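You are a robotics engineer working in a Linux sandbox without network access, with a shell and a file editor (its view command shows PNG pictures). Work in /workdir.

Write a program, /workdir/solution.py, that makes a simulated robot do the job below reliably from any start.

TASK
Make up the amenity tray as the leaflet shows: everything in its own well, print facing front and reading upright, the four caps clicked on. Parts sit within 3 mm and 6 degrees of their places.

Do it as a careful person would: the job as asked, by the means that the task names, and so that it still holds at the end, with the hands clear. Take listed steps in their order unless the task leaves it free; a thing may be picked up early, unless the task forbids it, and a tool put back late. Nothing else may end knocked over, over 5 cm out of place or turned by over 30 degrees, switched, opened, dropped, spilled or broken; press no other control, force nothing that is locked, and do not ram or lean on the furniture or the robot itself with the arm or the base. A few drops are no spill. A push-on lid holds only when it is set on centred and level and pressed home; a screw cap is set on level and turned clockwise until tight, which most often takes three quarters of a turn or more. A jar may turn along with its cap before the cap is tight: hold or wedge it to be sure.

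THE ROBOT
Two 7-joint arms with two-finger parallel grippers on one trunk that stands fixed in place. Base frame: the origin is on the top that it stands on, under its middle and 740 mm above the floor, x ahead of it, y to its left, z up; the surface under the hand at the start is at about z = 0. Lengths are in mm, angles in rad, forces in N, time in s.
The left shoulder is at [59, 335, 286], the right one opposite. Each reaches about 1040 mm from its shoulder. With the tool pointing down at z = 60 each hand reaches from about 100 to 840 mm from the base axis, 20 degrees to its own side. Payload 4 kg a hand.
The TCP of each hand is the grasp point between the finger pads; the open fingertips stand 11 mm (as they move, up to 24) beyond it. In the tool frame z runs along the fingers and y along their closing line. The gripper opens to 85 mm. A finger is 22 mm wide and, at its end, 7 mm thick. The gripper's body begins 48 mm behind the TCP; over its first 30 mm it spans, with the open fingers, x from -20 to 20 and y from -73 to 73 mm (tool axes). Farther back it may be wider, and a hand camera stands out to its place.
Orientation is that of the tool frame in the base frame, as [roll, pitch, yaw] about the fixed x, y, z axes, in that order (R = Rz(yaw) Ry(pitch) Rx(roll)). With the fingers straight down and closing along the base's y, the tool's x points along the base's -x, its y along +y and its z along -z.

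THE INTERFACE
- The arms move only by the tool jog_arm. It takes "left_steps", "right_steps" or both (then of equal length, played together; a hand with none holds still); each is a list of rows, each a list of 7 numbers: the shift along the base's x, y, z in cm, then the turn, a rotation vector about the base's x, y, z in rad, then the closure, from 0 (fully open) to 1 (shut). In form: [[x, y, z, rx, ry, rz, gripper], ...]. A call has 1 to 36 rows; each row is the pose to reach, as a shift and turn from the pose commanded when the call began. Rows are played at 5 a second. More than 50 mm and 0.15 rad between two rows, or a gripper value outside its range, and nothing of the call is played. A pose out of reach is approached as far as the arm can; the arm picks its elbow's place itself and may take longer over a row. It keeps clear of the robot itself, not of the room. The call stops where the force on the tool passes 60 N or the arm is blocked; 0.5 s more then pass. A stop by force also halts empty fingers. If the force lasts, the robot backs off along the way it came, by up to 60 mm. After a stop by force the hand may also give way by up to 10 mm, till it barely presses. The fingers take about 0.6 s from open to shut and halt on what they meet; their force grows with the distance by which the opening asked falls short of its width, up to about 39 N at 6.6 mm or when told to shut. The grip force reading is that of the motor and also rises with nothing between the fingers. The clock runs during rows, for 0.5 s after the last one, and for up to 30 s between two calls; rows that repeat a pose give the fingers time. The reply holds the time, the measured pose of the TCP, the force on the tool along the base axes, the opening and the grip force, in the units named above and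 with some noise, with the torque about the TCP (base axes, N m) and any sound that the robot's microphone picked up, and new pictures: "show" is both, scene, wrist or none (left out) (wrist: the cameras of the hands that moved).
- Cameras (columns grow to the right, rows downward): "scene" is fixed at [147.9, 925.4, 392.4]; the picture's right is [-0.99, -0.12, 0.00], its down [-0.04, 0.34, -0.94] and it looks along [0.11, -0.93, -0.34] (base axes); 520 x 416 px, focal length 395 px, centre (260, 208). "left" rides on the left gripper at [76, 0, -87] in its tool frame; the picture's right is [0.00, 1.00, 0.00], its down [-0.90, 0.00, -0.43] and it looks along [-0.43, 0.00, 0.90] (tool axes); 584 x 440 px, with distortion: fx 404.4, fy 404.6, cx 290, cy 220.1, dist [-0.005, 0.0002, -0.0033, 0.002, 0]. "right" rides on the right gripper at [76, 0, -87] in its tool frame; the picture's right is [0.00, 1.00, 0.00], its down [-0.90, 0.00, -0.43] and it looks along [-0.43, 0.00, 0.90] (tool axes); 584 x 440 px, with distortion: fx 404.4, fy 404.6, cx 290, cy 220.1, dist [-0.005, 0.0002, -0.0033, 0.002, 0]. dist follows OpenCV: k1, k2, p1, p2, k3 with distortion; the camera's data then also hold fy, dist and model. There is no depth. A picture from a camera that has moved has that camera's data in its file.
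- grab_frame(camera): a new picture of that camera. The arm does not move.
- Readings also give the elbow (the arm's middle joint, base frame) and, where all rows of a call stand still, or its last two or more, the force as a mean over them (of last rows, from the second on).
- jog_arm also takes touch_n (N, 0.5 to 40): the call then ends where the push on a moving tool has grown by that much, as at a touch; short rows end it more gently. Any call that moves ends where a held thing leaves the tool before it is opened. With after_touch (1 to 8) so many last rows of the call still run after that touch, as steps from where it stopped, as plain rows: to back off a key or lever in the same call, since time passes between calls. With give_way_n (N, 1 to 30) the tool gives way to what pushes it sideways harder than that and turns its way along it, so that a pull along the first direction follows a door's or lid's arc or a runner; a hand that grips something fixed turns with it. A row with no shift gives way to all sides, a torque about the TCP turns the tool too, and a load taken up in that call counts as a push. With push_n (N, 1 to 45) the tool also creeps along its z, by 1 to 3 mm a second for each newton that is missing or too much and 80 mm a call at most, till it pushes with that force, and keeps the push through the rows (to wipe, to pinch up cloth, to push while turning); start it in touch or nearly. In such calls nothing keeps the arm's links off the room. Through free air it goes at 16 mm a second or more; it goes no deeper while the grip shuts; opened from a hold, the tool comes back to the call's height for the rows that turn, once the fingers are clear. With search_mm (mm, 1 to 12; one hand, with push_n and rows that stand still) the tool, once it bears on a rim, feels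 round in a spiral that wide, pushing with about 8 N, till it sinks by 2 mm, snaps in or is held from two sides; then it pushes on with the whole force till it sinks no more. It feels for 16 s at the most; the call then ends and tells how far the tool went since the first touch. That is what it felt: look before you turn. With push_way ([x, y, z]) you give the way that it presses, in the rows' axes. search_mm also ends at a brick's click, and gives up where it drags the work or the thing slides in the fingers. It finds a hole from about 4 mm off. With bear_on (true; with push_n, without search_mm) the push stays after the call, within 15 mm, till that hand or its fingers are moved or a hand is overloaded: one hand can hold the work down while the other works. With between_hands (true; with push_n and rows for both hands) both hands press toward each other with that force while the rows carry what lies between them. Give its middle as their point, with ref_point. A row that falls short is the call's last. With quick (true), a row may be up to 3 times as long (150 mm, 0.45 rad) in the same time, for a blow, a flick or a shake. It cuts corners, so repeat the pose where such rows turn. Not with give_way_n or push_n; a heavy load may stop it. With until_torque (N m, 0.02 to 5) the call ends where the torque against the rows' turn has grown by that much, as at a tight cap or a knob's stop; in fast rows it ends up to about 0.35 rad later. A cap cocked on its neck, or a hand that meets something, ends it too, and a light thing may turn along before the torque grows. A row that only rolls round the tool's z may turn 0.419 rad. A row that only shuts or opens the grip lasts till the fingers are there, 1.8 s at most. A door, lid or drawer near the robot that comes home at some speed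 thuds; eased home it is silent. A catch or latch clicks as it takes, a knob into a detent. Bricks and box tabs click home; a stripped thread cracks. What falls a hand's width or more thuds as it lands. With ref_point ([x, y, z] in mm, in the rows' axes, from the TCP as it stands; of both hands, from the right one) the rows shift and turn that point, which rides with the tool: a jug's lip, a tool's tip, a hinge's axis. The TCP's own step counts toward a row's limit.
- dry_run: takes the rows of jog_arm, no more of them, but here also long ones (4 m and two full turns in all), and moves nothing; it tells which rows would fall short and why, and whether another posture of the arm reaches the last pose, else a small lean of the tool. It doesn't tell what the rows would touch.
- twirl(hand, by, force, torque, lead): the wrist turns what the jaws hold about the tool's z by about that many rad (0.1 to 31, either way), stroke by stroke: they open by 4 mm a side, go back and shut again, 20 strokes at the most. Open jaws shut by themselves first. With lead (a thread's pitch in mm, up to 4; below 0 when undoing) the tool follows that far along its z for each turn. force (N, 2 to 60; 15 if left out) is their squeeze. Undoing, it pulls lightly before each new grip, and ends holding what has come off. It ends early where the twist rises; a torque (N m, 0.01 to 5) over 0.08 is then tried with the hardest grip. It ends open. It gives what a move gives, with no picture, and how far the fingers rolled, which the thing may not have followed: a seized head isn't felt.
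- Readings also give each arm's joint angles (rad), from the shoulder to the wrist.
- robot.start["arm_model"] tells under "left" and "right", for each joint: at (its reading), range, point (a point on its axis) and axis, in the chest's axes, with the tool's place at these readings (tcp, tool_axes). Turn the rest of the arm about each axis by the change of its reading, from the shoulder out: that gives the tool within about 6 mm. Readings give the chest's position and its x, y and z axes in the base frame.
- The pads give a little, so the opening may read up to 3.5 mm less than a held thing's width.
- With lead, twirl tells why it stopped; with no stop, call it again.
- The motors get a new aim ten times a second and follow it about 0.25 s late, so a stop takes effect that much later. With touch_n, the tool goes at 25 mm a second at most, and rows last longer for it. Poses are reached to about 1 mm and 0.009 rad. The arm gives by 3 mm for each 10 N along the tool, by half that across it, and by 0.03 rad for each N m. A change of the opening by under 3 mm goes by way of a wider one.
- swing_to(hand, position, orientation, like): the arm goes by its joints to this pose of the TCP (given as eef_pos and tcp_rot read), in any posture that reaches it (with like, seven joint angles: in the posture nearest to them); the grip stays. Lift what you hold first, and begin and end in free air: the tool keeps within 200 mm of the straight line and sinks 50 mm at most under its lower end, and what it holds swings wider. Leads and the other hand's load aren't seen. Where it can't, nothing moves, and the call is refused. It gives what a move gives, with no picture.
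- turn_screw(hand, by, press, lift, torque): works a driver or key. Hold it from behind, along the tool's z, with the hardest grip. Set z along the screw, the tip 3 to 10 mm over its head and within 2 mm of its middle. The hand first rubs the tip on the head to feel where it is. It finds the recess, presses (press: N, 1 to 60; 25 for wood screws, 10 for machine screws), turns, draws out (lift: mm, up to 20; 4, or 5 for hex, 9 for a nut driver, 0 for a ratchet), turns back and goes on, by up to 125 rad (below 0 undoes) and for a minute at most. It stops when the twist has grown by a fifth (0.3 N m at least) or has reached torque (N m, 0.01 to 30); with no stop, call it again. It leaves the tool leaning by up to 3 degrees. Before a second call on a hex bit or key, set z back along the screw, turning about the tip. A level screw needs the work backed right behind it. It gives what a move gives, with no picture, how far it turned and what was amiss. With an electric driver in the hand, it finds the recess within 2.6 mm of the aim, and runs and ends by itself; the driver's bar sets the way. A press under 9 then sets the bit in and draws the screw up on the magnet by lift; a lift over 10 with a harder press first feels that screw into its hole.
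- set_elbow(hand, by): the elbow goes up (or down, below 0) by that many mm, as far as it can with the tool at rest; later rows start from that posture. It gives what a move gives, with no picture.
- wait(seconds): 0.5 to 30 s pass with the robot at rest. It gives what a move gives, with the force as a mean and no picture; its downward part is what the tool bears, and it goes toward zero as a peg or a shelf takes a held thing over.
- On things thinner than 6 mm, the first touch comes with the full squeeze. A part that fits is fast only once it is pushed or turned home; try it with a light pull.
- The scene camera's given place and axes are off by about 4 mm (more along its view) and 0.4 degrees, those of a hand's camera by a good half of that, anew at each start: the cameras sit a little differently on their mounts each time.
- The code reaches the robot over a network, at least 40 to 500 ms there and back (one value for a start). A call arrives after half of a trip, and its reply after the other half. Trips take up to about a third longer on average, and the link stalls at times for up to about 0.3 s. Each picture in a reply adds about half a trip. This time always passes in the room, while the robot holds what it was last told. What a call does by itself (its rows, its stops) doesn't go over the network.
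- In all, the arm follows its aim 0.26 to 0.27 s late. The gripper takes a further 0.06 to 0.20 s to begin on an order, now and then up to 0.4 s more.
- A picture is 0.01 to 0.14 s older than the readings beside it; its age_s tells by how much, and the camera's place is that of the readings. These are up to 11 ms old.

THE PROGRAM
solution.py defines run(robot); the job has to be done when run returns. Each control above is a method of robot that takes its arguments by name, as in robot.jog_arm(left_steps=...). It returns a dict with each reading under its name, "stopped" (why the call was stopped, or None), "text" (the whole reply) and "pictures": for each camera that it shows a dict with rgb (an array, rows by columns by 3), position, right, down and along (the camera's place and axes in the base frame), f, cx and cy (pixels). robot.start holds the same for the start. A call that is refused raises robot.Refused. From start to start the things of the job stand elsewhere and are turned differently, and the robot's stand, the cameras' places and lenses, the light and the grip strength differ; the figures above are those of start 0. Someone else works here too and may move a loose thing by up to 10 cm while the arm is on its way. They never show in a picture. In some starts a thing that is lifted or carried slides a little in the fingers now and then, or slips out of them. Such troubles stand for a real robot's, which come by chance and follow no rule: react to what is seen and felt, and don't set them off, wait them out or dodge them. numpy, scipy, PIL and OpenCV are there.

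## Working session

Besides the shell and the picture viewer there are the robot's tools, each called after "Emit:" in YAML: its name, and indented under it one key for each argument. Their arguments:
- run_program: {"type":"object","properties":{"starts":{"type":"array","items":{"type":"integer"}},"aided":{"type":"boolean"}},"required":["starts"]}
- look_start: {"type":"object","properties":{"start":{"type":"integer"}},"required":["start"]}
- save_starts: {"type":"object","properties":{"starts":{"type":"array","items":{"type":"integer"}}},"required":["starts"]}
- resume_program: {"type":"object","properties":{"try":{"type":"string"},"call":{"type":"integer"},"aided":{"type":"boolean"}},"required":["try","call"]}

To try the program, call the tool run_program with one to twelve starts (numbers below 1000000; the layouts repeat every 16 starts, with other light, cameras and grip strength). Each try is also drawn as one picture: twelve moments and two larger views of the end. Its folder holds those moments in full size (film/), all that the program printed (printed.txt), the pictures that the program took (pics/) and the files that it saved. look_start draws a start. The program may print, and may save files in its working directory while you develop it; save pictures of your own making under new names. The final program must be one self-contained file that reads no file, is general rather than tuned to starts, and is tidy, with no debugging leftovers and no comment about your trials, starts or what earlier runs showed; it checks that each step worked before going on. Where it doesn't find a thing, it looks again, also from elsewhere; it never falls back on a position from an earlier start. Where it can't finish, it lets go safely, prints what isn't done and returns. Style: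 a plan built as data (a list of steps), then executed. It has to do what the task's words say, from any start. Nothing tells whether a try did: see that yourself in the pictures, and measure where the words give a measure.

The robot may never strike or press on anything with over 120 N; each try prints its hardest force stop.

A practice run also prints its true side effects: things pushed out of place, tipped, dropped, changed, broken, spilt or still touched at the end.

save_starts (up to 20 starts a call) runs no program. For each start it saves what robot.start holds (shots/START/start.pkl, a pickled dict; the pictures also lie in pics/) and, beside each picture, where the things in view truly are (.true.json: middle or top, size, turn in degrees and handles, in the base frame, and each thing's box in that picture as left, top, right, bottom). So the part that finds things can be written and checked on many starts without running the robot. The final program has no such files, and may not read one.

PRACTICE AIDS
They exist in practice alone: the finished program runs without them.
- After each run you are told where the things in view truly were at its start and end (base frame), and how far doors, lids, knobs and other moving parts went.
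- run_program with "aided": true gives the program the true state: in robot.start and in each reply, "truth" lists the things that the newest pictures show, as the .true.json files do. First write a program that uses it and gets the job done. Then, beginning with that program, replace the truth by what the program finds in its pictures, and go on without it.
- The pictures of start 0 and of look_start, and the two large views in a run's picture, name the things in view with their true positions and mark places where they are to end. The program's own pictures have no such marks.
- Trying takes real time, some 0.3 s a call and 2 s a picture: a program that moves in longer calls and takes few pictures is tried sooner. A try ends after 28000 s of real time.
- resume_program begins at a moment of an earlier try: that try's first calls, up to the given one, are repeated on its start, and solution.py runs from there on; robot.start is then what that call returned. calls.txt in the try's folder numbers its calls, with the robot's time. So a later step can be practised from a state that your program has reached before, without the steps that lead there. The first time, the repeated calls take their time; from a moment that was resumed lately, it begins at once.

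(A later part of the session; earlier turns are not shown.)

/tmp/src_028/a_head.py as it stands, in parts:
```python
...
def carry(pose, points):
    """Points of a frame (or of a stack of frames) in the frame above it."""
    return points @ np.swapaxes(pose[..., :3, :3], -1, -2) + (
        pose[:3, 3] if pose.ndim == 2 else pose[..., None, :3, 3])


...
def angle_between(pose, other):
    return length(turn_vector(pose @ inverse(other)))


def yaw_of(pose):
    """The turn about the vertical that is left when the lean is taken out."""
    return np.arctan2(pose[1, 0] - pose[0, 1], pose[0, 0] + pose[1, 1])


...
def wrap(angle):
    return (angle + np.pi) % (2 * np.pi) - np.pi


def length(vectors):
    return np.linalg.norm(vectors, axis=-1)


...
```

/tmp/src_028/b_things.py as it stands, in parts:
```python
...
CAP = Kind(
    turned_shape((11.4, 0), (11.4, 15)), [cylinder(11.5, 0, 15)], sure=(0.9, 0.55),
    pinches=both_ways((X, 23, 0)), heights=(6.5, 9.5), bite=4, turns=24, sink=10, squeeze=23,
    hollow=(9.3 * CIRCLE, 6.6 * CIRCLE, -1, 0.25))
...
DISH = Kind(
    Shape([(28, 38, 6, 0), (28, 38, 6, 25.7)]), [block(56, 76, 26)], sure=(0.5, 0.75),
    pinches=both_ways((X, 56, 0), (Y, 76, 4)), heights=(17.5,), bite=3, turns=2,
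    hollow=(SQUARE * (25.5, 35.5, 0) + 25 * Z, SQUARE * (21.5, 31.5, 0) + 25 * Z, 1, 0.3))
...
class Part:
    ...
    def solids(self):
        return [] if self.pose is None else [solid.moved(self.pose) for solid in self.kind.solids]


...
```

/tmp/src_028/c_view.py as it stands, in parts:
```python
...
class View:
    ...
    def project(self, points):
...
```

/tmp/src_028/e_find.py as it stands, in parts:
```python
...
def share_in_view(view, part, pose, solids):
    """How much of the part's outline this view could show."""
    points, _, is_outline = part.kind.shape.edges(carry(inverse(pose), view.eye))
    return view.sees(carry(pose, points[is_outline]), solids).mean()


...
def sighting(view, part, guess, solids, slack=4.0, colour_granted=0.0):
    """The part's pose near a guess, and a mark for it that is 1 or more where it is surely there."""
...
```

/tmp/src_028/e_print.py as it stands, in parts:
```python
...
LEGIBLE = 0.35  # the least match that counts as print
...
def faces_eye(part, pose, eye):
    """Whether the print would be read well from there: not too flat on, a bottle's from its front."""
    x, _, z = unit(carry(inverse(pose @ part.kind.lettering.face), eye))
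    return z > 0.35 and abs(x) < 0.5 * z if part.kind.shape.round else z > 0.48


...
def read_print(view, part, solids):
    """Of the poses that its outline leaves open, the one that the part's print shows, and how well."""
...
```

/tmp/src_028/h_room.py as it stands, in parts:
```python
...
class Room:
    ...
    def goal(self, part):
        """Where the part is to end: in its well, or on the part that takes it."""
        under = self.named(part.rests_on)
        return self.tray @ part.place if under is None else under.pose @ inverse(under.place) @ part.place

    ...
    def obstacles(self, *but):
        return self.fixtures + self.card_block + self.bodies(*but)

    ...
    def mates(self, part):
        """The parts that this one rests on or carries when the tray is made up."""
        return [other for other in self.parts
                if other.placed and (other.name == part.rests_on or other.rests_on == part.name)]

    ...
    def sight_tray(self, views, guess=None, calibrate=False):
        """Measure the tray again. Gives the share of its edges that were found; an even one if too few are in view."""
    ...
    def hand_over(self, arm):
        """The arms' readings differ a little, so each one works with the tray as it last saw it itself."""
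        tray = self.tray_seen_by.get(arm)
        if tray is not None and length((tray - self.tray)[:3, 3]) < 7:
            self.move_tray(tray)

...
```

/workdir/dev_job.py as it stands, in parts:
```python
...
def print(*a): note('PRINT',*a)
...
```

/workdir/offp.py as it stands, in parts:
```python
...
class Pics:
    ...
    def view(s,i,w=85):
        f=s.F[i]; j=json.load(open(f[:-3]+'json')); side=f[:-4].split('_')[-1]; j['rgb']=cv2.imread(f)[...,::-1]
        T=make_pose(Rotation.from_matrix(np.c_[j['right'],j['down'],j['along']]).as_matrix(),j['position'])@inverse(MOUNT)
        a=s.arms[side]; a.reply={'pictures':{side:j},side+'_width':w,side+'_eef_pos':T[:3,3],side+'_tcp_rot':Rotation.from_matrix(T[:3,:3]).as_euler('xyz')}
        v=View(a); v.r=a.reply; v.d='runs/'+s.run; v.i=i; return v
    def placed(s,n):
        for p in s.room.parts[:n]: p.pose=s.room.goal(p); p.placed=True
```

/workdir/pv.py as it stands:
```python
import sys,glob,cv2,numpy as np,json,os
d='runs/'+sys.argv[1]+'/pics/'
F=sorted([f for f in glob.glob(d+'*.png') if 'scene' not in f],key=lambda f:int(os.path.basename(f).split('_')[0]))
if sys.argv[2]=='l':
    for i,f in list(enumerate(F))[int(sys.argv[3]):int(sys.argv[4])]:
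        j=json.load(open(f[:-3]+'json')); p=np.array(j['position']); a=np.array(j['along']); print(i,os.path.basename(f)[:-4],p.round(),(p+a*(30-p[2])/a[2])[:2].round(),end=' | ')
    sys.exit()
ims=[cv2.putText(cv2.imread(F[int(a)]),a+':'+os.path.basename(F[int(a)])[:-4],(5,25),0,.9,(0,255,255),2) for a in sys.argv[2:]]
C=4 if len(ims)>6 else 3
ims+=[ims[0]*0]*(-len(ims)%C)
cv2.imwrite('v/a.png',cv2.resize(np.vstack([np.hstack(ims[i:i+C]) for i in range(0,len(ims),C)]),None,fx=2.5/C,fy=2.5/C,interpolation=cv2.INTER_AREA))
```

View /workdir/v/e111.png

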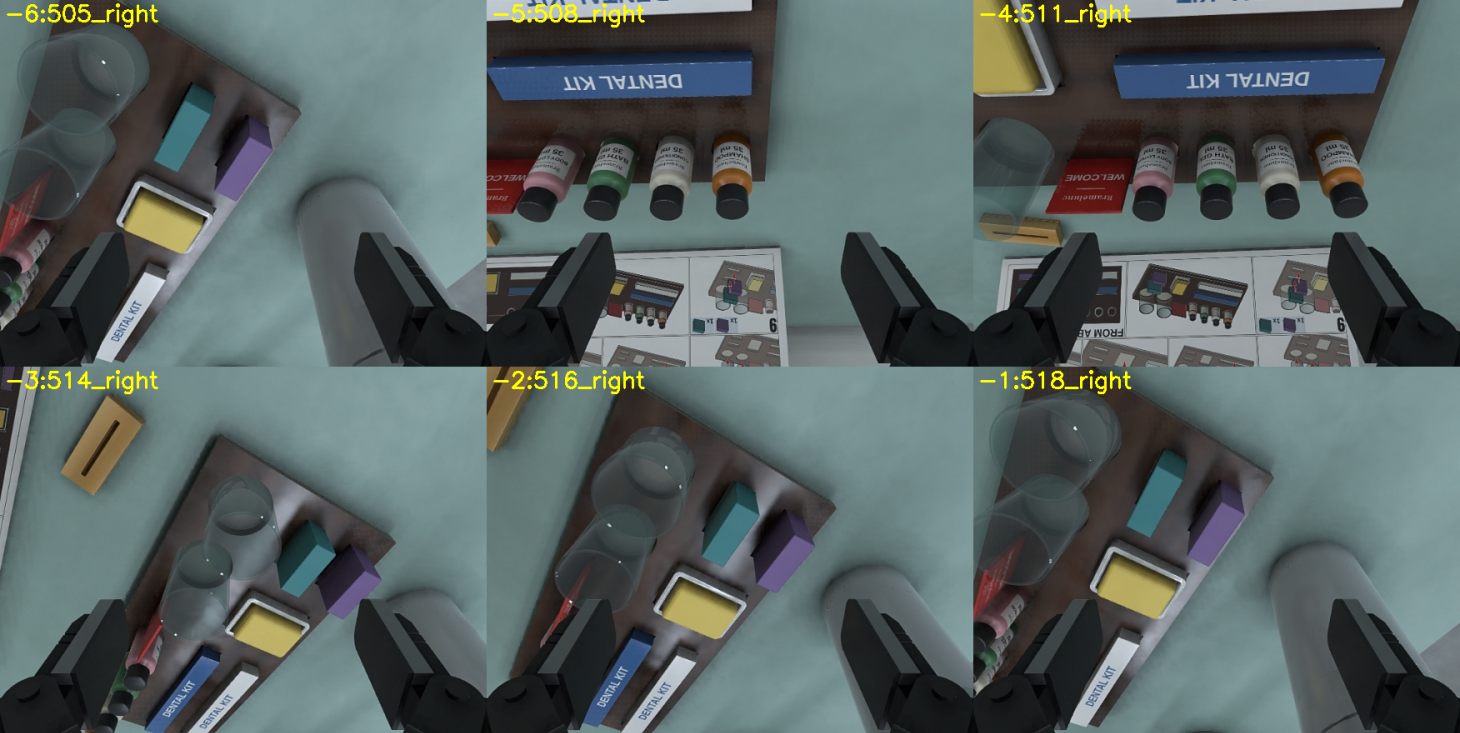

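View /workdir/v/e112.png

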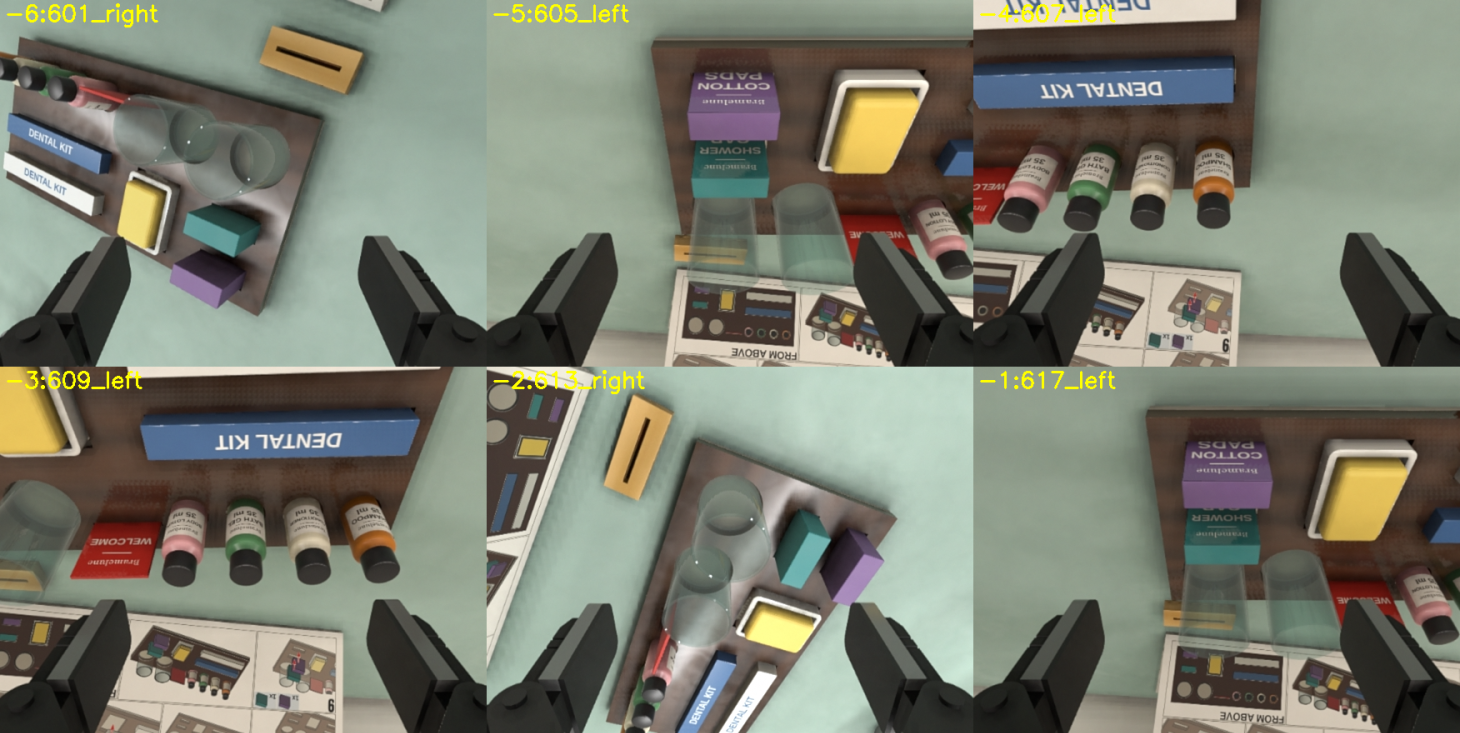

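```bash
cd /workdir && grep -n "^def \|^class \|    def " solution.py | head -200; wc -l solution.py
```

```text
26:class Trouble(Exception):
30:class NoWay(Trouble):
34:class OutOfReach(Trouble):
38:def make_pose(axes, place):
44:def shift(x=0.0, y=0.0, z=0.0):
48:def turn(vector):
52:def nudge(six):
57:def standing(x, y, yaw, z=0.0):
61:def inverse(pose):
65:def carry(pose, points):
71:def turn_vector(pose):
75:def angle_between(pose, other):
79:def yaw_of(pose):
84:def lean_of(pose):
88:def wrap(angle):
92:def length(vectors):
96:def unit(vectors):
100:def compass(count):
107:class Solid:
113:    def moved(self, pose):
116:    def swollen(self, by):
119:    def distance(self, points):
126:def cylinder(radius, low, high, x=0.0, y=0.0):
130:def block(width, depth, height):
134:def clearance(points, radii, solids, enough=40.0):
146:def outline(x, y, z, width, depth=None, spacing=4.0):
155:def segment(a, b, spacing):
160:def joined(pieces):
171:def fingertip(opening):
177:def hand_balls(opening):
192:def finger_solids(opening):
217:class Tray(Solid):
224:    def distance(self, points):
234:class Shape:
237:    def __init__(self, rings, spacing=3.0):
261:    def skin(self):
271:    def foot(self, pose):
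275:    def edges(self, eye):
282:def turned_shape(*profile):
286:def box_shape(width, depth, height):
290:def pebble_shape(width, depth, height, radius):
296:class Lettering:
300:    def __init__(self, face, lines, radius=1e6):
317:    def detail(grid):
323:def front_face(depth):
328:class Kind:
344:    def grasps(self):
359:    def rests(self):
369:def both_ways(*pinches):
410:class Part:
428:    def middle(self):
432:    def solids(self):
436:def make_plan():
468:class View:
471:    def __init__(self, arm):
484:    def pose(self):
488:    def eye(self):
491:    def logs(self):
497:    def shades(self):
505:    def colour(self, name):
509:        def tinted(*names):
529:    def open_field(self):
538:    def project(self, points):
548:    def on_level(self, pixels, height):
554:    def sees(self, points, solids=(), border=3):
560:def in_sight(eye, points, solids):
583:def fill_hull(mask, pixels, value=1):
588:def colour_cast(views):
598:def sample(image, pixels):
611:class Crossings:
614:    def __init__(self, view, pose, points, tangents, reach):
624:    def moved(self, pose):
628:    def found(self, spread, contrast=8.0):
638:def tray_crossings(view, tray, solids, reach):
644:def fit_tray(views, tray, solids, calibrate=False):
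652:        def misfit(numbers):
668:def say_of(slopes):
673:def fit_part(views, part, pose, frame, spread, solids):
684:    def pose_at(numbers):
687:    def cross(numbers, reach):
732:def height_support(view, part, pose):
741:def fit_resting(view, part, pose, solids, slack):
758:def colour_maps(views, names, height):
769:def best_match(evidence, pattern, yaws):
782:def find_tray(views):
783:    def pattern(points):
790:def find_leaflet(views):
792:    def pattern(points):
800:def find_table(views):
807:def extents(pixels):
812:def patches(view, part):
822:def patch_misfit(drawn, patch):
828:def patch_guesses(view, part, rest):
846:def glass_guesses(view, height):
865:def colour_share(view, part, pose, solids):
876:    def share(spots):
884:def share_in_view(view, part, pose, solids):
890:def distance_between(part, pose, other):
895:def turned_like(part, pose, other):
902:def sighting(view, part, guess, solids, slack=4.0, colour_granted=0.0):
916:def print_match(view, part, pose, solids):
930:def print_normal(part, pose):
934:def faces_eye(part, pose, eye):
940:def lookalikes(part, degrees):
950:def read_print(view, part, solids):
952:    def best_of(poses, offsets):
967:class Evidence:
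970:    def __init__(self, view, part, room):
973:        def not_behind(solids):
991:    def spots(self, part):
999:def tumbled_guesses(evidence, part, spot, room):
1004:    def fittest(poses, blur):
1016:    def stirred(poses, count, step, flat):
1027:    def refined(poses, flat):
1039:def find_tumbled(views, part, spot, room):
1043:    def fitted(pose, slack):
1048:    def span(pose):
1072:def hollow_mark(views, part, pose, solids):
1084:def at_rest(part, pose):
1113:class Arm:
1116:    def __init__(self, robot, side):
1128:    def read(self, name):
1132:    def pose(self):
1135:    def posture(self, poses):
1147:    def reaches(self, poses):
1151:    def rows(self, poses):
1160:    def could_follow(self, poses, onward=()):
1167:    def follow(self, poses, **options):
1185:    def line(self, goal, step=40.0, **options):
1192:    def settle(self, goal, points, within):
1208:    def sink(self, depth, push, **options):
1213:    def grip(self, opening):
1218:    def grips_something(self):
1222:    def twist(self):
1226:    def unwind(self):
1234:    def route(self, stops, winding=0, swung=False, step=46):
1236:        def numbers(pose):
1242:        def pose_at(n):
1255:    def roll_needed(self, poses):
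1272:def looking_at(point, heading, slant, distance, roll=0.0):
1279:class Hold:
1289:def stance_cost(arm, tool, opening, solids, ground):
1307:def drawn_up(kind, grasp, width, pose, ground, play):
1320:def choose_hold(arms, part, targets, play, offsets, solids, ground):
1324:    def easiest(arm, pose, grasp, opening, shunned=()):
1334:    def picks(pose, grasps, shunned=()):
1360:def clear_routes(arm, start, goal, solids, load=()):
1365:    def is_clear(poses, ends, margin):
1369:    def exits(pose, level, margin):
1396:class Room:
1399:    def __init__(self, parts):
1406:    def named(self, name):
1409:    def goal(self, part):
1415:    def ground(self):
1418:    def bodies(self, *but):
1421:    def obstacles(self, *but):
1424:    def solids(self, *but):
1427:    def mates(self, part):
1432:    def surroundings(self, part):
1437:    def free_spots(self, part):
1455:    def stages(self, part):
1464:    def on_table(self, places, margin):
1469:    def map_out(self, views):
1480:    def sight_tray(self, views, guess=None, calibrate=False):
1491:    def move_tray(self, tray):
1497:    def hand_over(self, arm):
1503:    def sight_parts(self, view):
1509:    def sight_twins(self, view, twins):
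1535:    def has_room(self, part, pose, solids, overlap):
1541:    def note(self, part, pose):
1563:class Job:
1566:    def __init__(self, robot, plan):
1576:    def routes(self, arm, start, goal, part=None):
1580:    def has_route(self, arm, start, goal, part=None):
1583:    def travel(self, arm, goal, look=False, onward=()):
1585:        def route():
1604:    def park(self):
1615:    def picture(self, rows=1):
1620:    def look_from(self, point, stances, suits):
1633:    def look_at(self, point, heading, distance):
1640:    def can_read(self, part, eye):
1644:    def look_at_print(self, part, off_front=0.0):
1653:    def survey_views(self, distance=510):
1659:    def survey(self):
1674:    def calibrate(self, arm):
1684:    def search(self, part):
1702:    def inspect(self, part, spot):
1712:    def read(self, part):
1737:    def search_tray(self):
1745:    def plan_hold(self, part):
1758:    def drag(self, part):
1764:        def freedom(way):
1768:        def cost(arm, tool, way):
1785:    def grasp(self, part, hold):
1817:    def lift(self):
1822:    def measure_load(self, part, slide_was_felt):
1840:    def set_down(self, part, stage=None):
1844:        def goal(up=0.0):
1867:    def confirm_load(self):
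1871:    def lower(self, part, goal, slide, tries, click):
2037 solution.py
```

```bash
cd /workdir && for s in 102 103 104 105 106 107 108 109 110 111 112 113; do echo "== $s"; n=$(ls runs/028_start$s/pics/*.png | grep -v scene | wc -l); python pv.py 028_start$s l $((n-8)) $n; echo; cat runs/028_start$s/printed.txt; done; tail -5 runs/028_start111/calls.txt
```

```text
== 102
113 507_right [ 328. -309.  143.] [ 212. -306.] | 114 515_right [ 361. -320.  186.] [ 199. -313.] | 115 517_right [ 283. -408.  276.] [ 208. -281.] | 116 521_right [182.  19. 230.] [382.   7.] | 117 523_right [179. -72. 231.] [379. -84.] | 118 526_right [ 400. -419.  291.] [ 322. -285.] | 119 528_right [ 334. -410.  276.] [ 260. -284.] | 120 530_right [ 284. -408.  276.] [ 210. -282.] | 
The tray is made up.
== 103
120 533_right [ 451. -382.  290.] [ 373. -249.] | 121 536_right [ 184. -270.  246.] [ 344. -275.] | 122 538_right [ 114. -213.  225.] [ 285. -258.] | 123 540_right [232.  56. 231.] [434.  44.] | 124 542_right [231. -37. 232.] [434. -48.] | 125 545_right [ 451. -383.  291.] [ 373. -248.] | 126 548_right [ 184. -270.  246.] [ 344. -273.] | 127 551_right [ 115. -213.  224.] [ 285. -257.] | 
body lotion: its print is not to the front
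The tray is made up.
== 104
113 524_right [ 266. -110.  123.] [ 260. -244.] | 114 537_right [269. -69. 161.] [ 259. -261.] | 115 539_right [ 120. -215.  246.] [ 262. -202.] | 116 541_right [225. 105. 230.] [423.  90.] | 117 543_right [223.  11. 230.] [420.  -3.] | 118 546_right [ 438. -337.  291.] [ 359. -204.] | 119 550_right [ 170. -219.  246.] [ 329. -227.] | 120 552_right [ 120. -216.  248.] [ 263. -202.] | 
blue dental kit: it is not between the fingers
blue dental kit: it is no longer where it was
The tray is made up.
== 105
108 466_right [ 203. -114.  143.] [ 183. -227.] | 109 473_right [205. -93. 187.] [ 176. -247.] | 110 475_right [  45. -194.  245.] [ 189. -199.] | 111 477_right [191. 110. 229.] [387.  68.] | 112 480_right [175.  19. 229.] [371. -22.] | 113 483_right [ 357. -348.  289.] [ 279. -215.] | 114 486_right [  94. -204.  245.] [ 237. -208.] | 115 488_right [  45. -194.  245.] [ 188. -198.] | 
The tray is made up.
== 106
117 556_right [ 148. -569.  163.] [ 201. -384.] | 118 558_right [ -18. -434.  270.] [ 202. -443.] | 119 562_right [233. -93. 231.] [ 424. -153.] | 120 564_right [ 206. -180.  232.] [ 398. -240.] | 121 567_right [ 362. -560.  291.] [ 284. -425.] | 122 570_right [ 157. -151.  222.] [ 344. -202.] | 123 574_right [ 300. -436.  276.] [ 226. -310.] | 124 577_right [  31. -446.  270.] [ 250. -456.] | 
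cap of the body lotion: it is not between the fingers
cap of the body lotion: it is no longer where it was
The tray is made up.
== 107
109 482_right [ 170. -309.  197.] [ 154. -308.] | 110 491_right [ 208. -310.  239.] [ 188. -309.] | 111 494_right [ 243. -410.  276.] [ 202. -294.] | 112 497_right [130.  16. 230.] [330.  13.] | 113 500_right [131. -75. 231.] [332. -78.] | 114 503_right [ 360. -414.  290.] [ 283. -279.] | 115 505_right [ 293. -409.  277.] [ 219. -281.] | 116 507_right [ 243. -409.  276.] [ 202. -293.] | 
The tray is made up.
== 108
124 604_left [391. 282. 219.] [413. 193.] | 125 608_left [233. 214. 231.] [433. 206.] | 126 610_left [ 456. -129.  291.] [377.   5.] | 127 612_left [160. -18. 225.] [357. -21.] | 128 614_left [198. 305. 278.] [448. 294.] | 129 616_left [231. 172. 231.] [430. 162.] | 130 618_left [ 453. -124.  290.] [376.  10.] | 131 620_left [158. -18. 226.] [351. -20.] | 
white dental kit: it is not between the fingers
white dental kit: it is no longer where it was
bath gel: its print is not to the front
The tray is made up.
== 109
107 570_right [ 544. -312.  142.] [ 522. -263.] | 108 574_right [ 259. -176.  175.] [ 257. -106.] | 109 584_right [ 256. -174.  224.] [255. -83.] | 110 587_right [  86. -100.  224.] [279. -98.] | 111 589_right [204. 228. 232.] [405. 223.] | 112 592_right [202. 131. 232.] [403. 128.] | 113 595_right [ 432. -206.  292.] [353. -71.] | 114 598_right [ 135. -101.  226.] [331. -98.] | 
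The tray is made up.
== 110
128 584_right [ 285. -148.  159.] [ 292. -240.] | 129 597_right [ 288. -130.  214.] [ 300. -263.] | 130 602_left [ 130. -198.  223.] [ 315. -249.] | 131 604_left [219.  85. 231.] [419.  97.] | 132 606_left [225.  -7. 230.] [425.   5.] | 133 610_right [ 470. -339.  286.] [ 392. -208.] | 134 613_right [ 208. -247.  248.] [ 368. -234.] | 135 617_left [ 135. -196.  225.] [ 324. -250.] | 
right glass: it is no longer where it was
right glass: stopped in row 15 (right hand): the held thing left the tool; the commanded pose is now the measured one
blue dental kit: something is in the way
The tray is made up.
== 111
113 497_right [ 299. -354.  150.] [ 177. -353.] | 114 503_right [ 325. -354.  195.] [ 154. -354.] | 115 505_right [ 251. -454.  277.] [ 177. -329.] | 116 508_right [144. -29. 230.] [344. -37.] | 117 511_right [ 143. -120.  230.] [ 342. -128.] | 118 514_right [ 368. -464.  290.] [ 291. -330.] | 119 516_right [ 300. -456.  276.] [ 227. -329.] | 120 518_right [ 249. -455.  277.] [ 175. -328.] | 
The tray is made up.
== 112
127 592_left [205.  70. 231.] [403.  93.] | 128 594_left [220. -18. 230.] [417.   6.] | 129 601_right [ 475. -286.  292.] [ 389. -188.] | 130 605_left [ 180. -217.  224.] [ 371. -187.] | 131 607_left [192. 116. 227.] [387. 141.] | 132 609_left [212.  22. 232.] [412.  48.] | 133 613_right [ 474. -287.  291.] [ 396. -153.] | 134 617_left [ 177. -223.  226.] [ 372. -191.] | 
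conditioner: its print is not to the front
conditioner: its print is not to the front
The tray is made up.
== 113
108 461_right [269. -81. 210.] [ 251. -206.] | 109 466_left [  87. -160.  225.] [ 278. -185.] | 110 468_left [250. 150. 232.] [448. 117.] | 111 470_left [238.  59. 232.] [436.  26.] | 112 472_left [ 441. -232.  291.] [ 363. -100.] | 113 474_left [190.  82. 225.] [381.  55.] | 114 476_left [ 354. -191.  263.] [285. -73.] | 115 478_left [ 136. -164.  225.] [ 329. -190.] | 
The tray is made up.
463 923.7 s jog_arm
464 924.1 s dry_run
465 926.0 s jog_arm
466 926.3 s dry_run
467 930.5 s jog_arm
```

```bash
cd /workdir && sed -n 405,466p solution.py && sed -n 900,965p solution.py && sed -n 1405,1414p solution.py && sed -n 1895,2037p solution.py
```

```text
    lettering=Lettering(front_face(20), [
        ("Bramelune", 18, 42.5, 48), ("-", 10.5, 36.3, 37.3), ("-", 22, 23, 30.5), ("-", 16, 8, 18)]))


@dataclass(eq=False)
class Part:
    """A step of the plan, and what is known of its part so far."""
    name: str
    kind: Kind
    colour: str
    place: np.ndarray  # its pose on the tray
    rests_on: str = "tray"
    pose: np.ndarray = None
    last_place: np.ndarray = None
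    in_view: bool = False
    oriented: bool = False  # it is known which way its print faces and reads
    has_fallen: bool = False
    inspected: bool = False  # it is known how it has come to lie
    placed: bool = False
    failed_holds: list = field(default_factory=list)
    stages_used: list = field(default_factory=list)

    @property
    def middle(self):
        return carry(self.pose, self.kind.shape.middle)

    @property
    def solids(self):
        return [] if self.pose is None else [solid.moved(self.pose) for solid in self.kind.solids]


def make_plan():
    """The leaflet's steps in their order."""
    bottles = [("shampoo", "orange", -170), ("conditioner", "cream", -124),
               ("bath gel", "green", -78), ("body lotion", "pink", -32)]
    return [
        *(Part(name, BOTTLE, colour, shift(x, 58, WELL_FLOOR)) for name, colour, x in bottles),
        *(Part(f"cap of the {name}", CAP, "black", shift(x, 58, WELL_FLOOR + 62), name) for name, _, x in bottles),
        Part("welcome card", CARD, "red", shift(20, 66, WELL_FLOOR)),
        Part("left glass", GLASS, "table", shift(85, 50, WELL_FLOOR)),
        Part("right glass", GLASS, "table", shift(157, 50, WELL_FLOOR)),
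        Part("blue dental kit", KIT, "blue", shift(-100, -12, WELL_FLOOR)),
        Part("white dental kit", KIT, "white", shift(-100, -64, WELL_FLOOR)),
        Part("soap dish", DISH, "white", shift(55, -42, WELL_FLOOR)),
        Part("yellow soap", SOAP, "yellow", shift(55, -42, WELL_FLOOR + 16), "soap dish"),
        Part("shower cap box", BOX, "teal", shift(150, -18, WELL_FLOOR)),
        Part("cotton pads box", BOX, "purple", shift(150, -68, WELL_FLOOR)),
    ]


# ------------------------------------------------------------------ pictures

# Colours as the logarithms of red and of blue over green, with white at zero.
TINTS = {
    "table": [(-0.125, -0.055), (-0.19, -0.07)], "neutral": [(0, 0.01)], "cream": [(0.025, -0.11)],
    "wood": [(0.12, -0.07), (0.24, -0.16)],
    "orange": [(0.43, -0.62), (0.5, -0.9)], "green": [(-0.3, -0.25), (-0.5, -0.38)], "pink": [(0.3, 0.02)],
    "red": [(0.85, -0.1), (0.7, -0.25)], "blue": [(-0.3, 0.3)], "yellow": [(0.1, -0.52)],
    "teal": [(-0.52, 0)], "purple": [(0.18, 0.31)],
}
PALE = {"white": (-0.45, "neutral"), "paper": (-0.2, "neutral", "cream"), "table": (-0.75, "table")}  # least brightness



def sighting(view, part, guess, solids, slack=4.0, colour_granted=0.0):
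    """The part's pose near a guess, and a mark for it that is 1 or more where it is surely there."""
    pose, support = fit_resting(view, part, guess, solids, slack)
    if support > 0.3 and distance_between(part, pose, guess) > 1.5 * slack:
        pose, support = fit_resting(view, part, pose, solids, slack)
    colour = np.clip(colour_share(view, part, pose, solids) / part.kind.sure[1], colour_granted, 1)
    return pose, colour * support / part.kind.sure[0]


# ------------------------------------------------------------------ reading print

LEGIBLE = 0.35  # the least match that counts as print


def print_match(view, part, pose, solids):
    """How well the picture shows the part's print where this pose has it; zero if that place can't be seen."""
    lettering = part.kind.lettering
    spots = carry(pose, lettering.spots)
    seen = np.sum((lettering.normals @ pose[:3, :3].T) * unit(view.eye - spots), -1) > 0.22
    if seen.mean() > 0.55:
        seen &= view.sees(spots, solids)
    if seen.mean() <= 0.55:
        return 0.0
    found = lettering.detail(np.log(sample(view.rgb, view.project(spots)).mean(-1) + 10))[seen]
    ink = lettering.ink[seen] * (-1 if part.kind is BOTTLE or part.colour == "white" else 1)
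    return found @ ink / np.sqrt((found @ found + 0.015 ** 2 * len(ink)) * (ink @ ink))


def print_normal(part, pose):
    return (pose @ part.kind.lettering.face)[:3, 2]


def faces_eye(part, pose, eye):
    """Whether the print would be read well from there: not too flat on, a bottle's from its front."""
    x, _, z = unit(carry(inverse(pose @ part.kind.lettering.face), eye))
    return z > 0.35 and abs(x) < 0.5 * z if part.kind.shape.round else z > 0.48


def lookalikes(part, degrees):
    """The poses that its outline leaves open; a round part's in these turns."""
    shape = part.kind.shape
    if shape.round:
        return [part.pose @ turn(Z * angle) for angle in np.radians(degrees)]
    poses = [part.pose @ flip for flip in shape.flips if part.has_fallen or flip[2, 2] > 0.5]
    poses.sort(key=lambda pose: 3 * lean_of(pose) + angle_between(pose, part.pose))
    return [shift(z=shape.foot(part.pose) - shape.foot(pose)) @ pose for pose in poses]


def read_print(view, part, solids):
    """Of the poses that its outline leaves open, the one that the part's print shows, and how well."""
    def best_of(poses, offsets):
        trials = list(itertools.product(poses, offsets))
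        marks = [print_match(view, part, pose @ shift(*offset), solids) for pose, offset in trials]
        return *trials[np.argmax(marks)], max(marks)

    poses = lookalikes(part, range(0, 360, 6))
    if not part.kind.shape.round:
        return best_of(poses, np.outer(np.linspace(-1.6, 1.6, 5), print_normal(part, np.eye(4))))[::2]
    pose, offset, _ = best_of(poses, np.outer(np.linspace(-2.6, 5.2, 7), Z))
    poses = [pose @ turn(Z * angle) for angle in np.radians(np.arange(-5, 5.1, 0.5))]
    return best_of(poses, offset + np.outer((-0.5, 0, 0.5), Z))[::2]


# ------------------------------------------------------------------ finding what has fallen

    def named(self, name):
        return next((part for part in self.parts if part.name == name), None)

    def goal(self, part):
        """Where the part is to end: in its well, or on the part that takes it."""
        under = self.named(part.rests_on)
        return self.tray @ part.place if under is None else under.pose @ inverse(under.place) @ part.place

    @property
            if click and height() < allowance + 2 and not self.has_clicked:
                arm.sink(2 * push, push)
        if click:
            arm.sink(2, 1)  # fingers that open under load would lever the cap off again
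        return self.has_clicked if click and tries < 3 else height() < allowance

    def turn_to(self, goal):
        """Turn what is held about its own axis, till it faces as the goal does."""
        pose = self.arm.pose @ self.held
        self.arm.line(pose @ turn(Z * yaw_of(goal @ inverse(pose))) @ inverse(self.held))

    @property
    def has_clicked(self):
        return self.arm.heard.rfind("snap") > self.arm.heard.rfind("pop")

    def let_go(self):
        """Open the fingers a little, draw them back, and look."""
        arm = self.arm
        arm.grip(arm.read("width") + RELEASE_PLAY)
        self.room.in_hand = None
        arm.line(arm.aim @ shift(z=-STANDOFF), step=25)
        arm.opening = FULL_OPENING
        self.picture(rows=3)

    def check(self, part):
        """See that the part sits in its place, with its print to the front; where in doubt, look again."""
        room, twists, seen = self.room, [], None
        degrees_allowed = 4.0 if part.placed else 3.3
        part.placed = True
        for look in range(4):
            part.pose = room.goal(part)
            if look and not (part.kind.lettering and self.look_at_print(part, (0.0, 0.15, -0.15)[look - 1])):
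                self.look_at(part.middle, 2.1 * look, 270)
            view, others = self.view, room.obstacles(part, *room.mates(part))
            legible = part.kind.lettering and self.can_read(part, view.eye)
            if share_in_view(view, part, part.pose, others) < 0.6 or part.kind.lettering and not (legible or look):
                continue
            room.sight_tray([view])
            goal = part.pose
            is_covered = part.kind is DISH and any(room.mates(part))
            part.pose, mark = sighting(
                view, part, goal, others if part.kind is CAP else room.solids(part), 1.0, is_covered)
            outline_needed = 0.6 if legible else 0.8 if part.kind.lettering else 0.7
            if mark * part.kind.sure[0] < outline_needed or length((part.pose - goal)[:3, 3]) > 3.3:
                continue
            if not legible:
                return
            pose, mark = read_print(view, part, room.solids(part))
            if mark > LEGIBLE:
                twists.append(turn_vector(inverse(goal) @ pose))
                seen = part.pose = make_pose((goal @ turn(np.median(twists, 0)))[:3, :3], pose[:3, 3])
                if np.degrees(angle_between(seen, goal)) < degrees_allowed - 0.7 * (len(twists) == 1):
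                    return
        part.placed = part.in_view = False
        part.pose, part.oriented = seen, seen is not None
        part.has_fallen &= seen is None or lean_of(seen) > 0.3
        raise Trouble("it does not sit in its place" if seen is None else "its print is not to the front")

    def recover(self, part):
        """After a trouble, set down what is still held, and get the hand open and clear."""
        room, arm = self.room, self.arm
        if room.in_hand and arm.grips_something:
            part.pose = arm.pose @ self.held
            opening, surroundings = round(arm.read("width")) + RELEASE_PLAY, room.surroundings(part)
            stages = [(cost + stance_cost(arm, stage @ inverse(self.held), opening, *surroundings), stage)
                      for cost, stage in room.stages(part)]
            for cost, stage in sorted(stages, key=lambda pair: pair[0])[:24:4]:
                with suppress(Trouble):
                    if cost < np.inf and room.in_hand and arm.grips_something:
                        self.set_down(part, stage)
                        self.search_tray()
        if room.in_hand:
            part.pose = arm.pose @ self.held
            if arm.grips_something:
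                arm.line(shift(z=-part.kind.shape.foot(part.pose) - 4) @ arm.aim, step=12, touch_n=3)
            part.last_place, part.pose, part.has_fallen = part.middle * (1, 1, 0) + 15 * Z, None, True
        if self.arm.opening < FULL_OPENING:
            self.let_go()

    # -------------------------------------------------------------- the plan

    def attempt(self, part):
        """Find the part and bring it to its place, or at least to where it is easier to take."""
        self.attempts += 1
        if part.pose is None or part.failed_holds and not part.in_view or part.has_fallen and not part.inspected:
            self.search(part)
        if part.kind.lettering and not part.oriented and not (part.kind.shape.round and lean_of(part.pose) > 0.3):
            self.read(part)
        hold, to_goal = self.plan_hold(part)
        part.failed_holds.append(hold)
        self.grasp(part, hold)
        if to_goal and part.kind is BOTTLE and distance_between(part, part.pose, hold.target) < 8:  # it is in its well
            self.turn_to(hold.target)
            self.let_go()
        else:
            self.lift()
            self.set_down(part, None if to_goal else hold.target)
        part.failed_holds.clear()
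        if "pop" in self.arm.heard and part.kind is CAP and not self.has_clicked:
            raise Trouble("it has popped off again")
        if to_goal:
            self.check(part)
        else:
            part.inspected = not part.kind.hollow
            part.stages_used.append(hold.target)
            self.room.sight_parts(self.view)

    def do(self, part):
        """One step of the plan, tried till its check holds; a step that is done already is only checked."""
        patience = PATIENCE
        while patience > 0:
            patience -= 1
            try:
                self.check(part) if part.placed else self.attempt(part)
            except (Trouble, ValueError) as trouble:  # the latter from a fit with nothing to go by
                print(f"{part.name}: {trouble}")
                patience -= 5 * isinstance(trouble, OutOfReach)
                part.inspected = False
                self.recover(part)
            if part.placed:
                return

    def run(self):
        """Go through the plan to do each step, then again till all is seen to hold."""
        self.survey()
        for _ in range(ROUNDS):
            attempts = self.attempts
            for part in self.plan:
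                if part.rests_on == "tray" or self.room.named(part.rests_on).placed:
                    self.do(part)
            if self.attempts == attempts:
                break
        self.park()


def run(robot):
    plan = make_plan()
    try:
        Job(robot, plan).run()
    except Trouble as trouble:
        print(f"Stopped: {trouble}")
    undone = [part.name for part in plan if not part.placed]
    print(f"Not done: {', '.join(undone)}." if undone else "The tray is made up.")
```

```bash
cd /workdir && cat > /tmp/q9.py <<'EOF'
import sys; sys.path.insert(0,'/workdir')
from offp import *
run='028_start'+sys.argv[1]
P=Pics(run); room=P.room; P.placed(17)
res={p.name:[] for p in room.parts}; tw={p.name:[] for p in room.parts}; best={}
n=len(P.F); last=None
for i in range(n-9,n):
    v=P.view(i)
    if v.arm is not last: room.hand_over(v.arm); last=v.arm
    room.sight_tray([v]); P.placed(17)
    for p in room.parts:
        g=room.goal(p); others=room.obstacles(p,*room.mates(p))
        if share_in_view(v,p,g,others)<0.6: continue
        try: pose,m=sighting(v,p,g,others if p.kind is CAP else room.solids(p),1.0,p.kind is DISH)
        except ValueError: continue
        res[p.name].append((m*p.kind.sure[0],float(length((pose-g)[:2,3])),np.degrees(wrap(yaw_of(pose)-yaw_of(g))),i))
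        if p.kind.lettering and faces_eye(p,g,v.eye):
            p.pose=pose; q,mk=read_print(v,p,room.solids(p)); p.pose=g
            if mk>LEGIBLE: tw[p.name].append(np.degrees(angle_between(q,g)))
out=[]
for p in room.parts:
    r=[x for x in res[p.name] if x[0]>0.6]
    out.append(f"{p.name[:3]+p.name[-3:]}:" + (f"{np.median([x[1] for x in r]):.1f}" if r else "??") + (f"/{np.median(tw[p.name]):.1f}d" if tw[p.name] else "/?d" if p.kind.lettering else ""))
print(sys.argv[1],' '.join(out))
# front crop of the bottles
cands=[]
for i in range(n-9,n):
    v=P.view(i); B=room.parts[:8]
    if all(share_in_view(v,p,room.goal(p),[])>0.95 for p in B) and faces_eye(B[1],room.goal(B[1]),v.eye): cands.append(v)
v=cands[-1]; px=np.vstack([v.project(carry(room.goal(p),p.kind.shape.middle)[None]) for p in room.parts[:8]]); c=px.mean(0)
im=cv2.getRectSubPix(np.ascontiguousarray(v.r['pictures'][v.arm.side]['rgb'][...,::-1]),(320,150),tuple(map(float,c-(0,10))))[::-1,::-1]
im=cv2.resize(im,None,fx=1.6,fy=1.6,interpolation=cv2.INTER_CUBIC); cv2.putText(im,sys.argv[1],(4,22),0,.8,(0,255,255),2); cv2.imwrite(f'/tmp/b{sys.argv[1]}.png',im)
EOF
nproc; seq 102 113 | OMP_NUM_THREADS=1 xargs -P 4 -n1 python /tmp/q9.py 2>&1 | sort
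python - <<'EOF'
import cv2,numpy as np
I=[cv2.imread(f'/tmp/b{s}.png') for s in range(102,114)]
cv2.imwrite('/workdir/v/caps028.png',np.vstack([np.hstack(I[i:i+3]) for i in range(0,12,3)]))
EOF
```

```text
2
      ~~~~~^^^^
    v=cands[-1]; px=np.vstack([v.project(carry(room.goal(p),p.kind.shape.middle)[None]) for p in room.parts[:8]]); c=px.mean(0)
  File "/tmp/q9.py", line 30, in <module>
102 shapoo:0.5/1.0d conner:0.6/1.0d batgel:0.4/0.0d bodion:0.3/0.5d cappoo:1.4 capner:1.1 capgel:1.3 capion:0.5 welard:0.4/0.6d lefass:0.5 rigass:1.1 blukit:0.8/0.0d whikit:0.7/0.0d soaish:0.9 yeloap:1.1 shobox:0.5/?d cotbox:0.9/?d
103 shapoo:0.4/0.5d conner:0.4/1.3d batgel:0.2/0.2d bodion:0.8/0.5d cappoo:1.2 capner:0.3 capgel:0.5 capion:1.1 welard:1.0/0.8d lefass:1.2 rigass:1.2 blukit:0.5/0.2d whikit:1.0/0.1d soaish:1.9 yeloap:0.8 shobox:0.9/0.2d cotbox:1.0/0.6d
104 shapoo:0.3/0.0d conner:0.7/0.7d batgel:0.4/0.5d bodion:0.9/0.0d cappoo:0.5 capner:0.9 capgel:1.0 capion:1.4 welard:1.9/2.9d lefass:1.0 rigass:0.3 blukit:0.8/0.1d whikit:0.6/0.1d soaish:1.0 yeloap:0.7 shobox:0.5/0.0d cotbox:0.4/0.1d
105 shapoo:0.4/1.0d conner:0.9/3.3d batgel:0.2/0.0d bodion:0.7/0.5d cappoo:1.4 capner:1.1 capgel:0.3 capion:0.6 welard:1.1/1.5d lefass:0.8 rigass:0.4 blukit:0.5/0.2d whikit:0.7/0.2d soaish:0.8 yeloap:1.2 shobox:1.2/0.1d cotbox:0.8/0.1d
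106 shapoo:0.6/0.5d conner:0.3/0.0d batgel:0.5/0.8d bodion:0.7/1.0d cappoo:0.8 capner:0.4 capgel:0.6 capion:1.1 welard:0.5/1.0d lefass:0.8 rigass:1.2 blukit:0.5/0.1d whikit:0.4/0.4d soaish:1.0 yeloap:0.8 shobox:0.8/0.9d cotbox:0.7/0.8d
107 shapoo:0.3/1.0d conner:0.7/0.7d batgel:0.4/1.5d bodion:0.3/0.5d cappoo:1.7 capner:1.1 capgel:1.5 capion:0.3 welard:0.7/1.0d lefass:1.6 rigass:0.3 blukit:0.7/0.1d whikit:1.3/0.2d soaish:0.3 yeloap:2.0 shobox:0.8/?d cotbox:1.1/?d
108 shapoo:0.1/1.0d conner:0.7/0.5d batgel:0.4/1.0d bodion:0.5/0.5d cappoo:0.3 capner:0.7 capgel:0.6 capion:0.7 welard:0.8/0.3d lefass:0.5 rigass:0.6 blukit:0.4/0.1d whikit:0.5/0.1d soaish:0.3 yeloap:0.9 shobox:1.4/0.1d cotbox:0.9/0.1d
109 shapoo:0.1/0.0d conner:0.4/0.8d batgel:0.3/0.0d bodion:0.7/0.0d cappoo:0.8 capner:0.4 capgel:1.7 capion:0.8 welard:0.3/0.3d lefass:0.5 rigass:0.4 blukit:0.5/0.1d whikit:0.6/0.1d soaish:0.8 yeloap:1.9 shobox:0.2/0.3d cotbox:0.5/0.1d
110 shapoo:0.5/0.5d conner:0.7/0.2d batgel:0.2/0.5d bodion:0.4/0.5d cappoo:1.2 capner:0.9 capgel:0.9 capion:0.3 welard:1.2/0.4d lefass:1.2 rigass:0.9 blukit:0.9/0.1d whikit:1.0/0.0d soaish:1.1 yeloap:0.8 shobox:1.1/0.2d cotbox:1.3/1.1d
111 shapoo:0.8/0.0d conner:0.7/0.2d batgel:0.3/0.0d bodion:0.6/0.5d cappoo:0.8 capner:0.8 capgel:1.1 capion:0.7 welard:0.8/0.1d lefass:0.8 rigass:1.3 blukit:0.4/0.1d whikit:0.7/0.4d soaish:1.1 yeloap:0.6 shobox:1.2/?d cotbox:1.2/?d
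112 shapoo:0.8/0.2d conner:0.4/0.5d batgel:0.3/0.5d bodion:0.4/0.7d cappoo:1.2 capner:0.5 capgel:0.3 capion:0.4 welard:0.1/0.2d lefass:1.3 rigass:1.0 blukit:0.6/0.3d whikit:1.1/0.1d soaish:1.4 yeloap:0.7 shobox:0.9/0.2d cotbox:1.0/0.0d
113 shapoo:0.8/0.8d conner:0.7/1.5d batgel:0.6/1.0d bodion:0.7/0.5d cappoo:1.2 capner:0.7 capgel:0.7 capion:0.9 welard:0.4/0.8d lefass:1.3 rigass:0.5 blukit:0.8/0.1d whikit:1.0/0.1d soaish:0.4 yeloap:1.1 shobox:0.9/0.2d cotbox:0.5/0.3d
IndexError: list index out of range
Traceback (most recent call last):[ WARN:0@0.026] global loadsave.cpp:275 findDecoder imread_('/tmp/b110.png'): can't open/read file: check file path/integrity
Traceback (most recent call last):
  File "<stdin>", line 3, in <module>
ValueError: all the input arrays must have same number of dimensions, but the array at index 0 has 3 dimension(s) and the array at index 2 has 1 dimension(s)
```

```bash
cd /workdir && sed -i 's/room.goal(p),\[\])>0.95/room.goal(p),[])>0.6/' /tmp/q9.py && python /tmp/q9.py 110 | cut -c1-60
python - <<'EOF'
import cv2,numpy as np
I=[cv2.imread(f'/tmp/b{s}.png') for s in range(102,114)]
cv2.imwrite('/workdir/v/caps028.png',np.vstack([np.hstack(I[i:i+3]) for i in range(0,12,3)]))
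EOF
python pv.py 028_start111 l 100 116; python pv.py 028_start111 103 104 105 106 107 108 109 110 111 112 113 114
```

```text
110 shapoo:0.5/0.5d conner:0.7/0.2d batgel:0.2/0.5d bodion:0
100 440_right [  -4. -660.  217.] [ 133. -532.] | 101 442_right [ 194. -621.  200.] [ 110. -533.] | 102 447_right [ 185. -610.  128.] [ 137. -559.] | 103 451_right [ 186. -778.  154.] [ 249. -716.] | 104 458_right [ 178. -787.  203.] [ 264. -701.] | 105 460_right [ 345. -806.  183.] [ 235. -696.] | 106 463_right [ 327. -788.  114.] [ 266. -728.] | 107 467_right [ 346. -356.  145.] [ 228. -354.] | 108 477_right [ 377. -357.  187.] [ 209. -353.] | 109 479_right [ 301. -456.  277.] [ 228. -329.] | 110 481_right [ 419. -576.  218.] [ 558. -451.] | 111 484_right [ 450. -550.  188.] [ 569. -444.] | 112 493_right [ 467. -533.  118.] [ 535. -473.] | 113 497_right [ 299. -354.  150.] [ 177. -353.] | 114 503_right [ 325. -354.  195.] [ 154. -354.] | 115 505_right [ 251. -454.  277.] [ 177. -329.] | 
```

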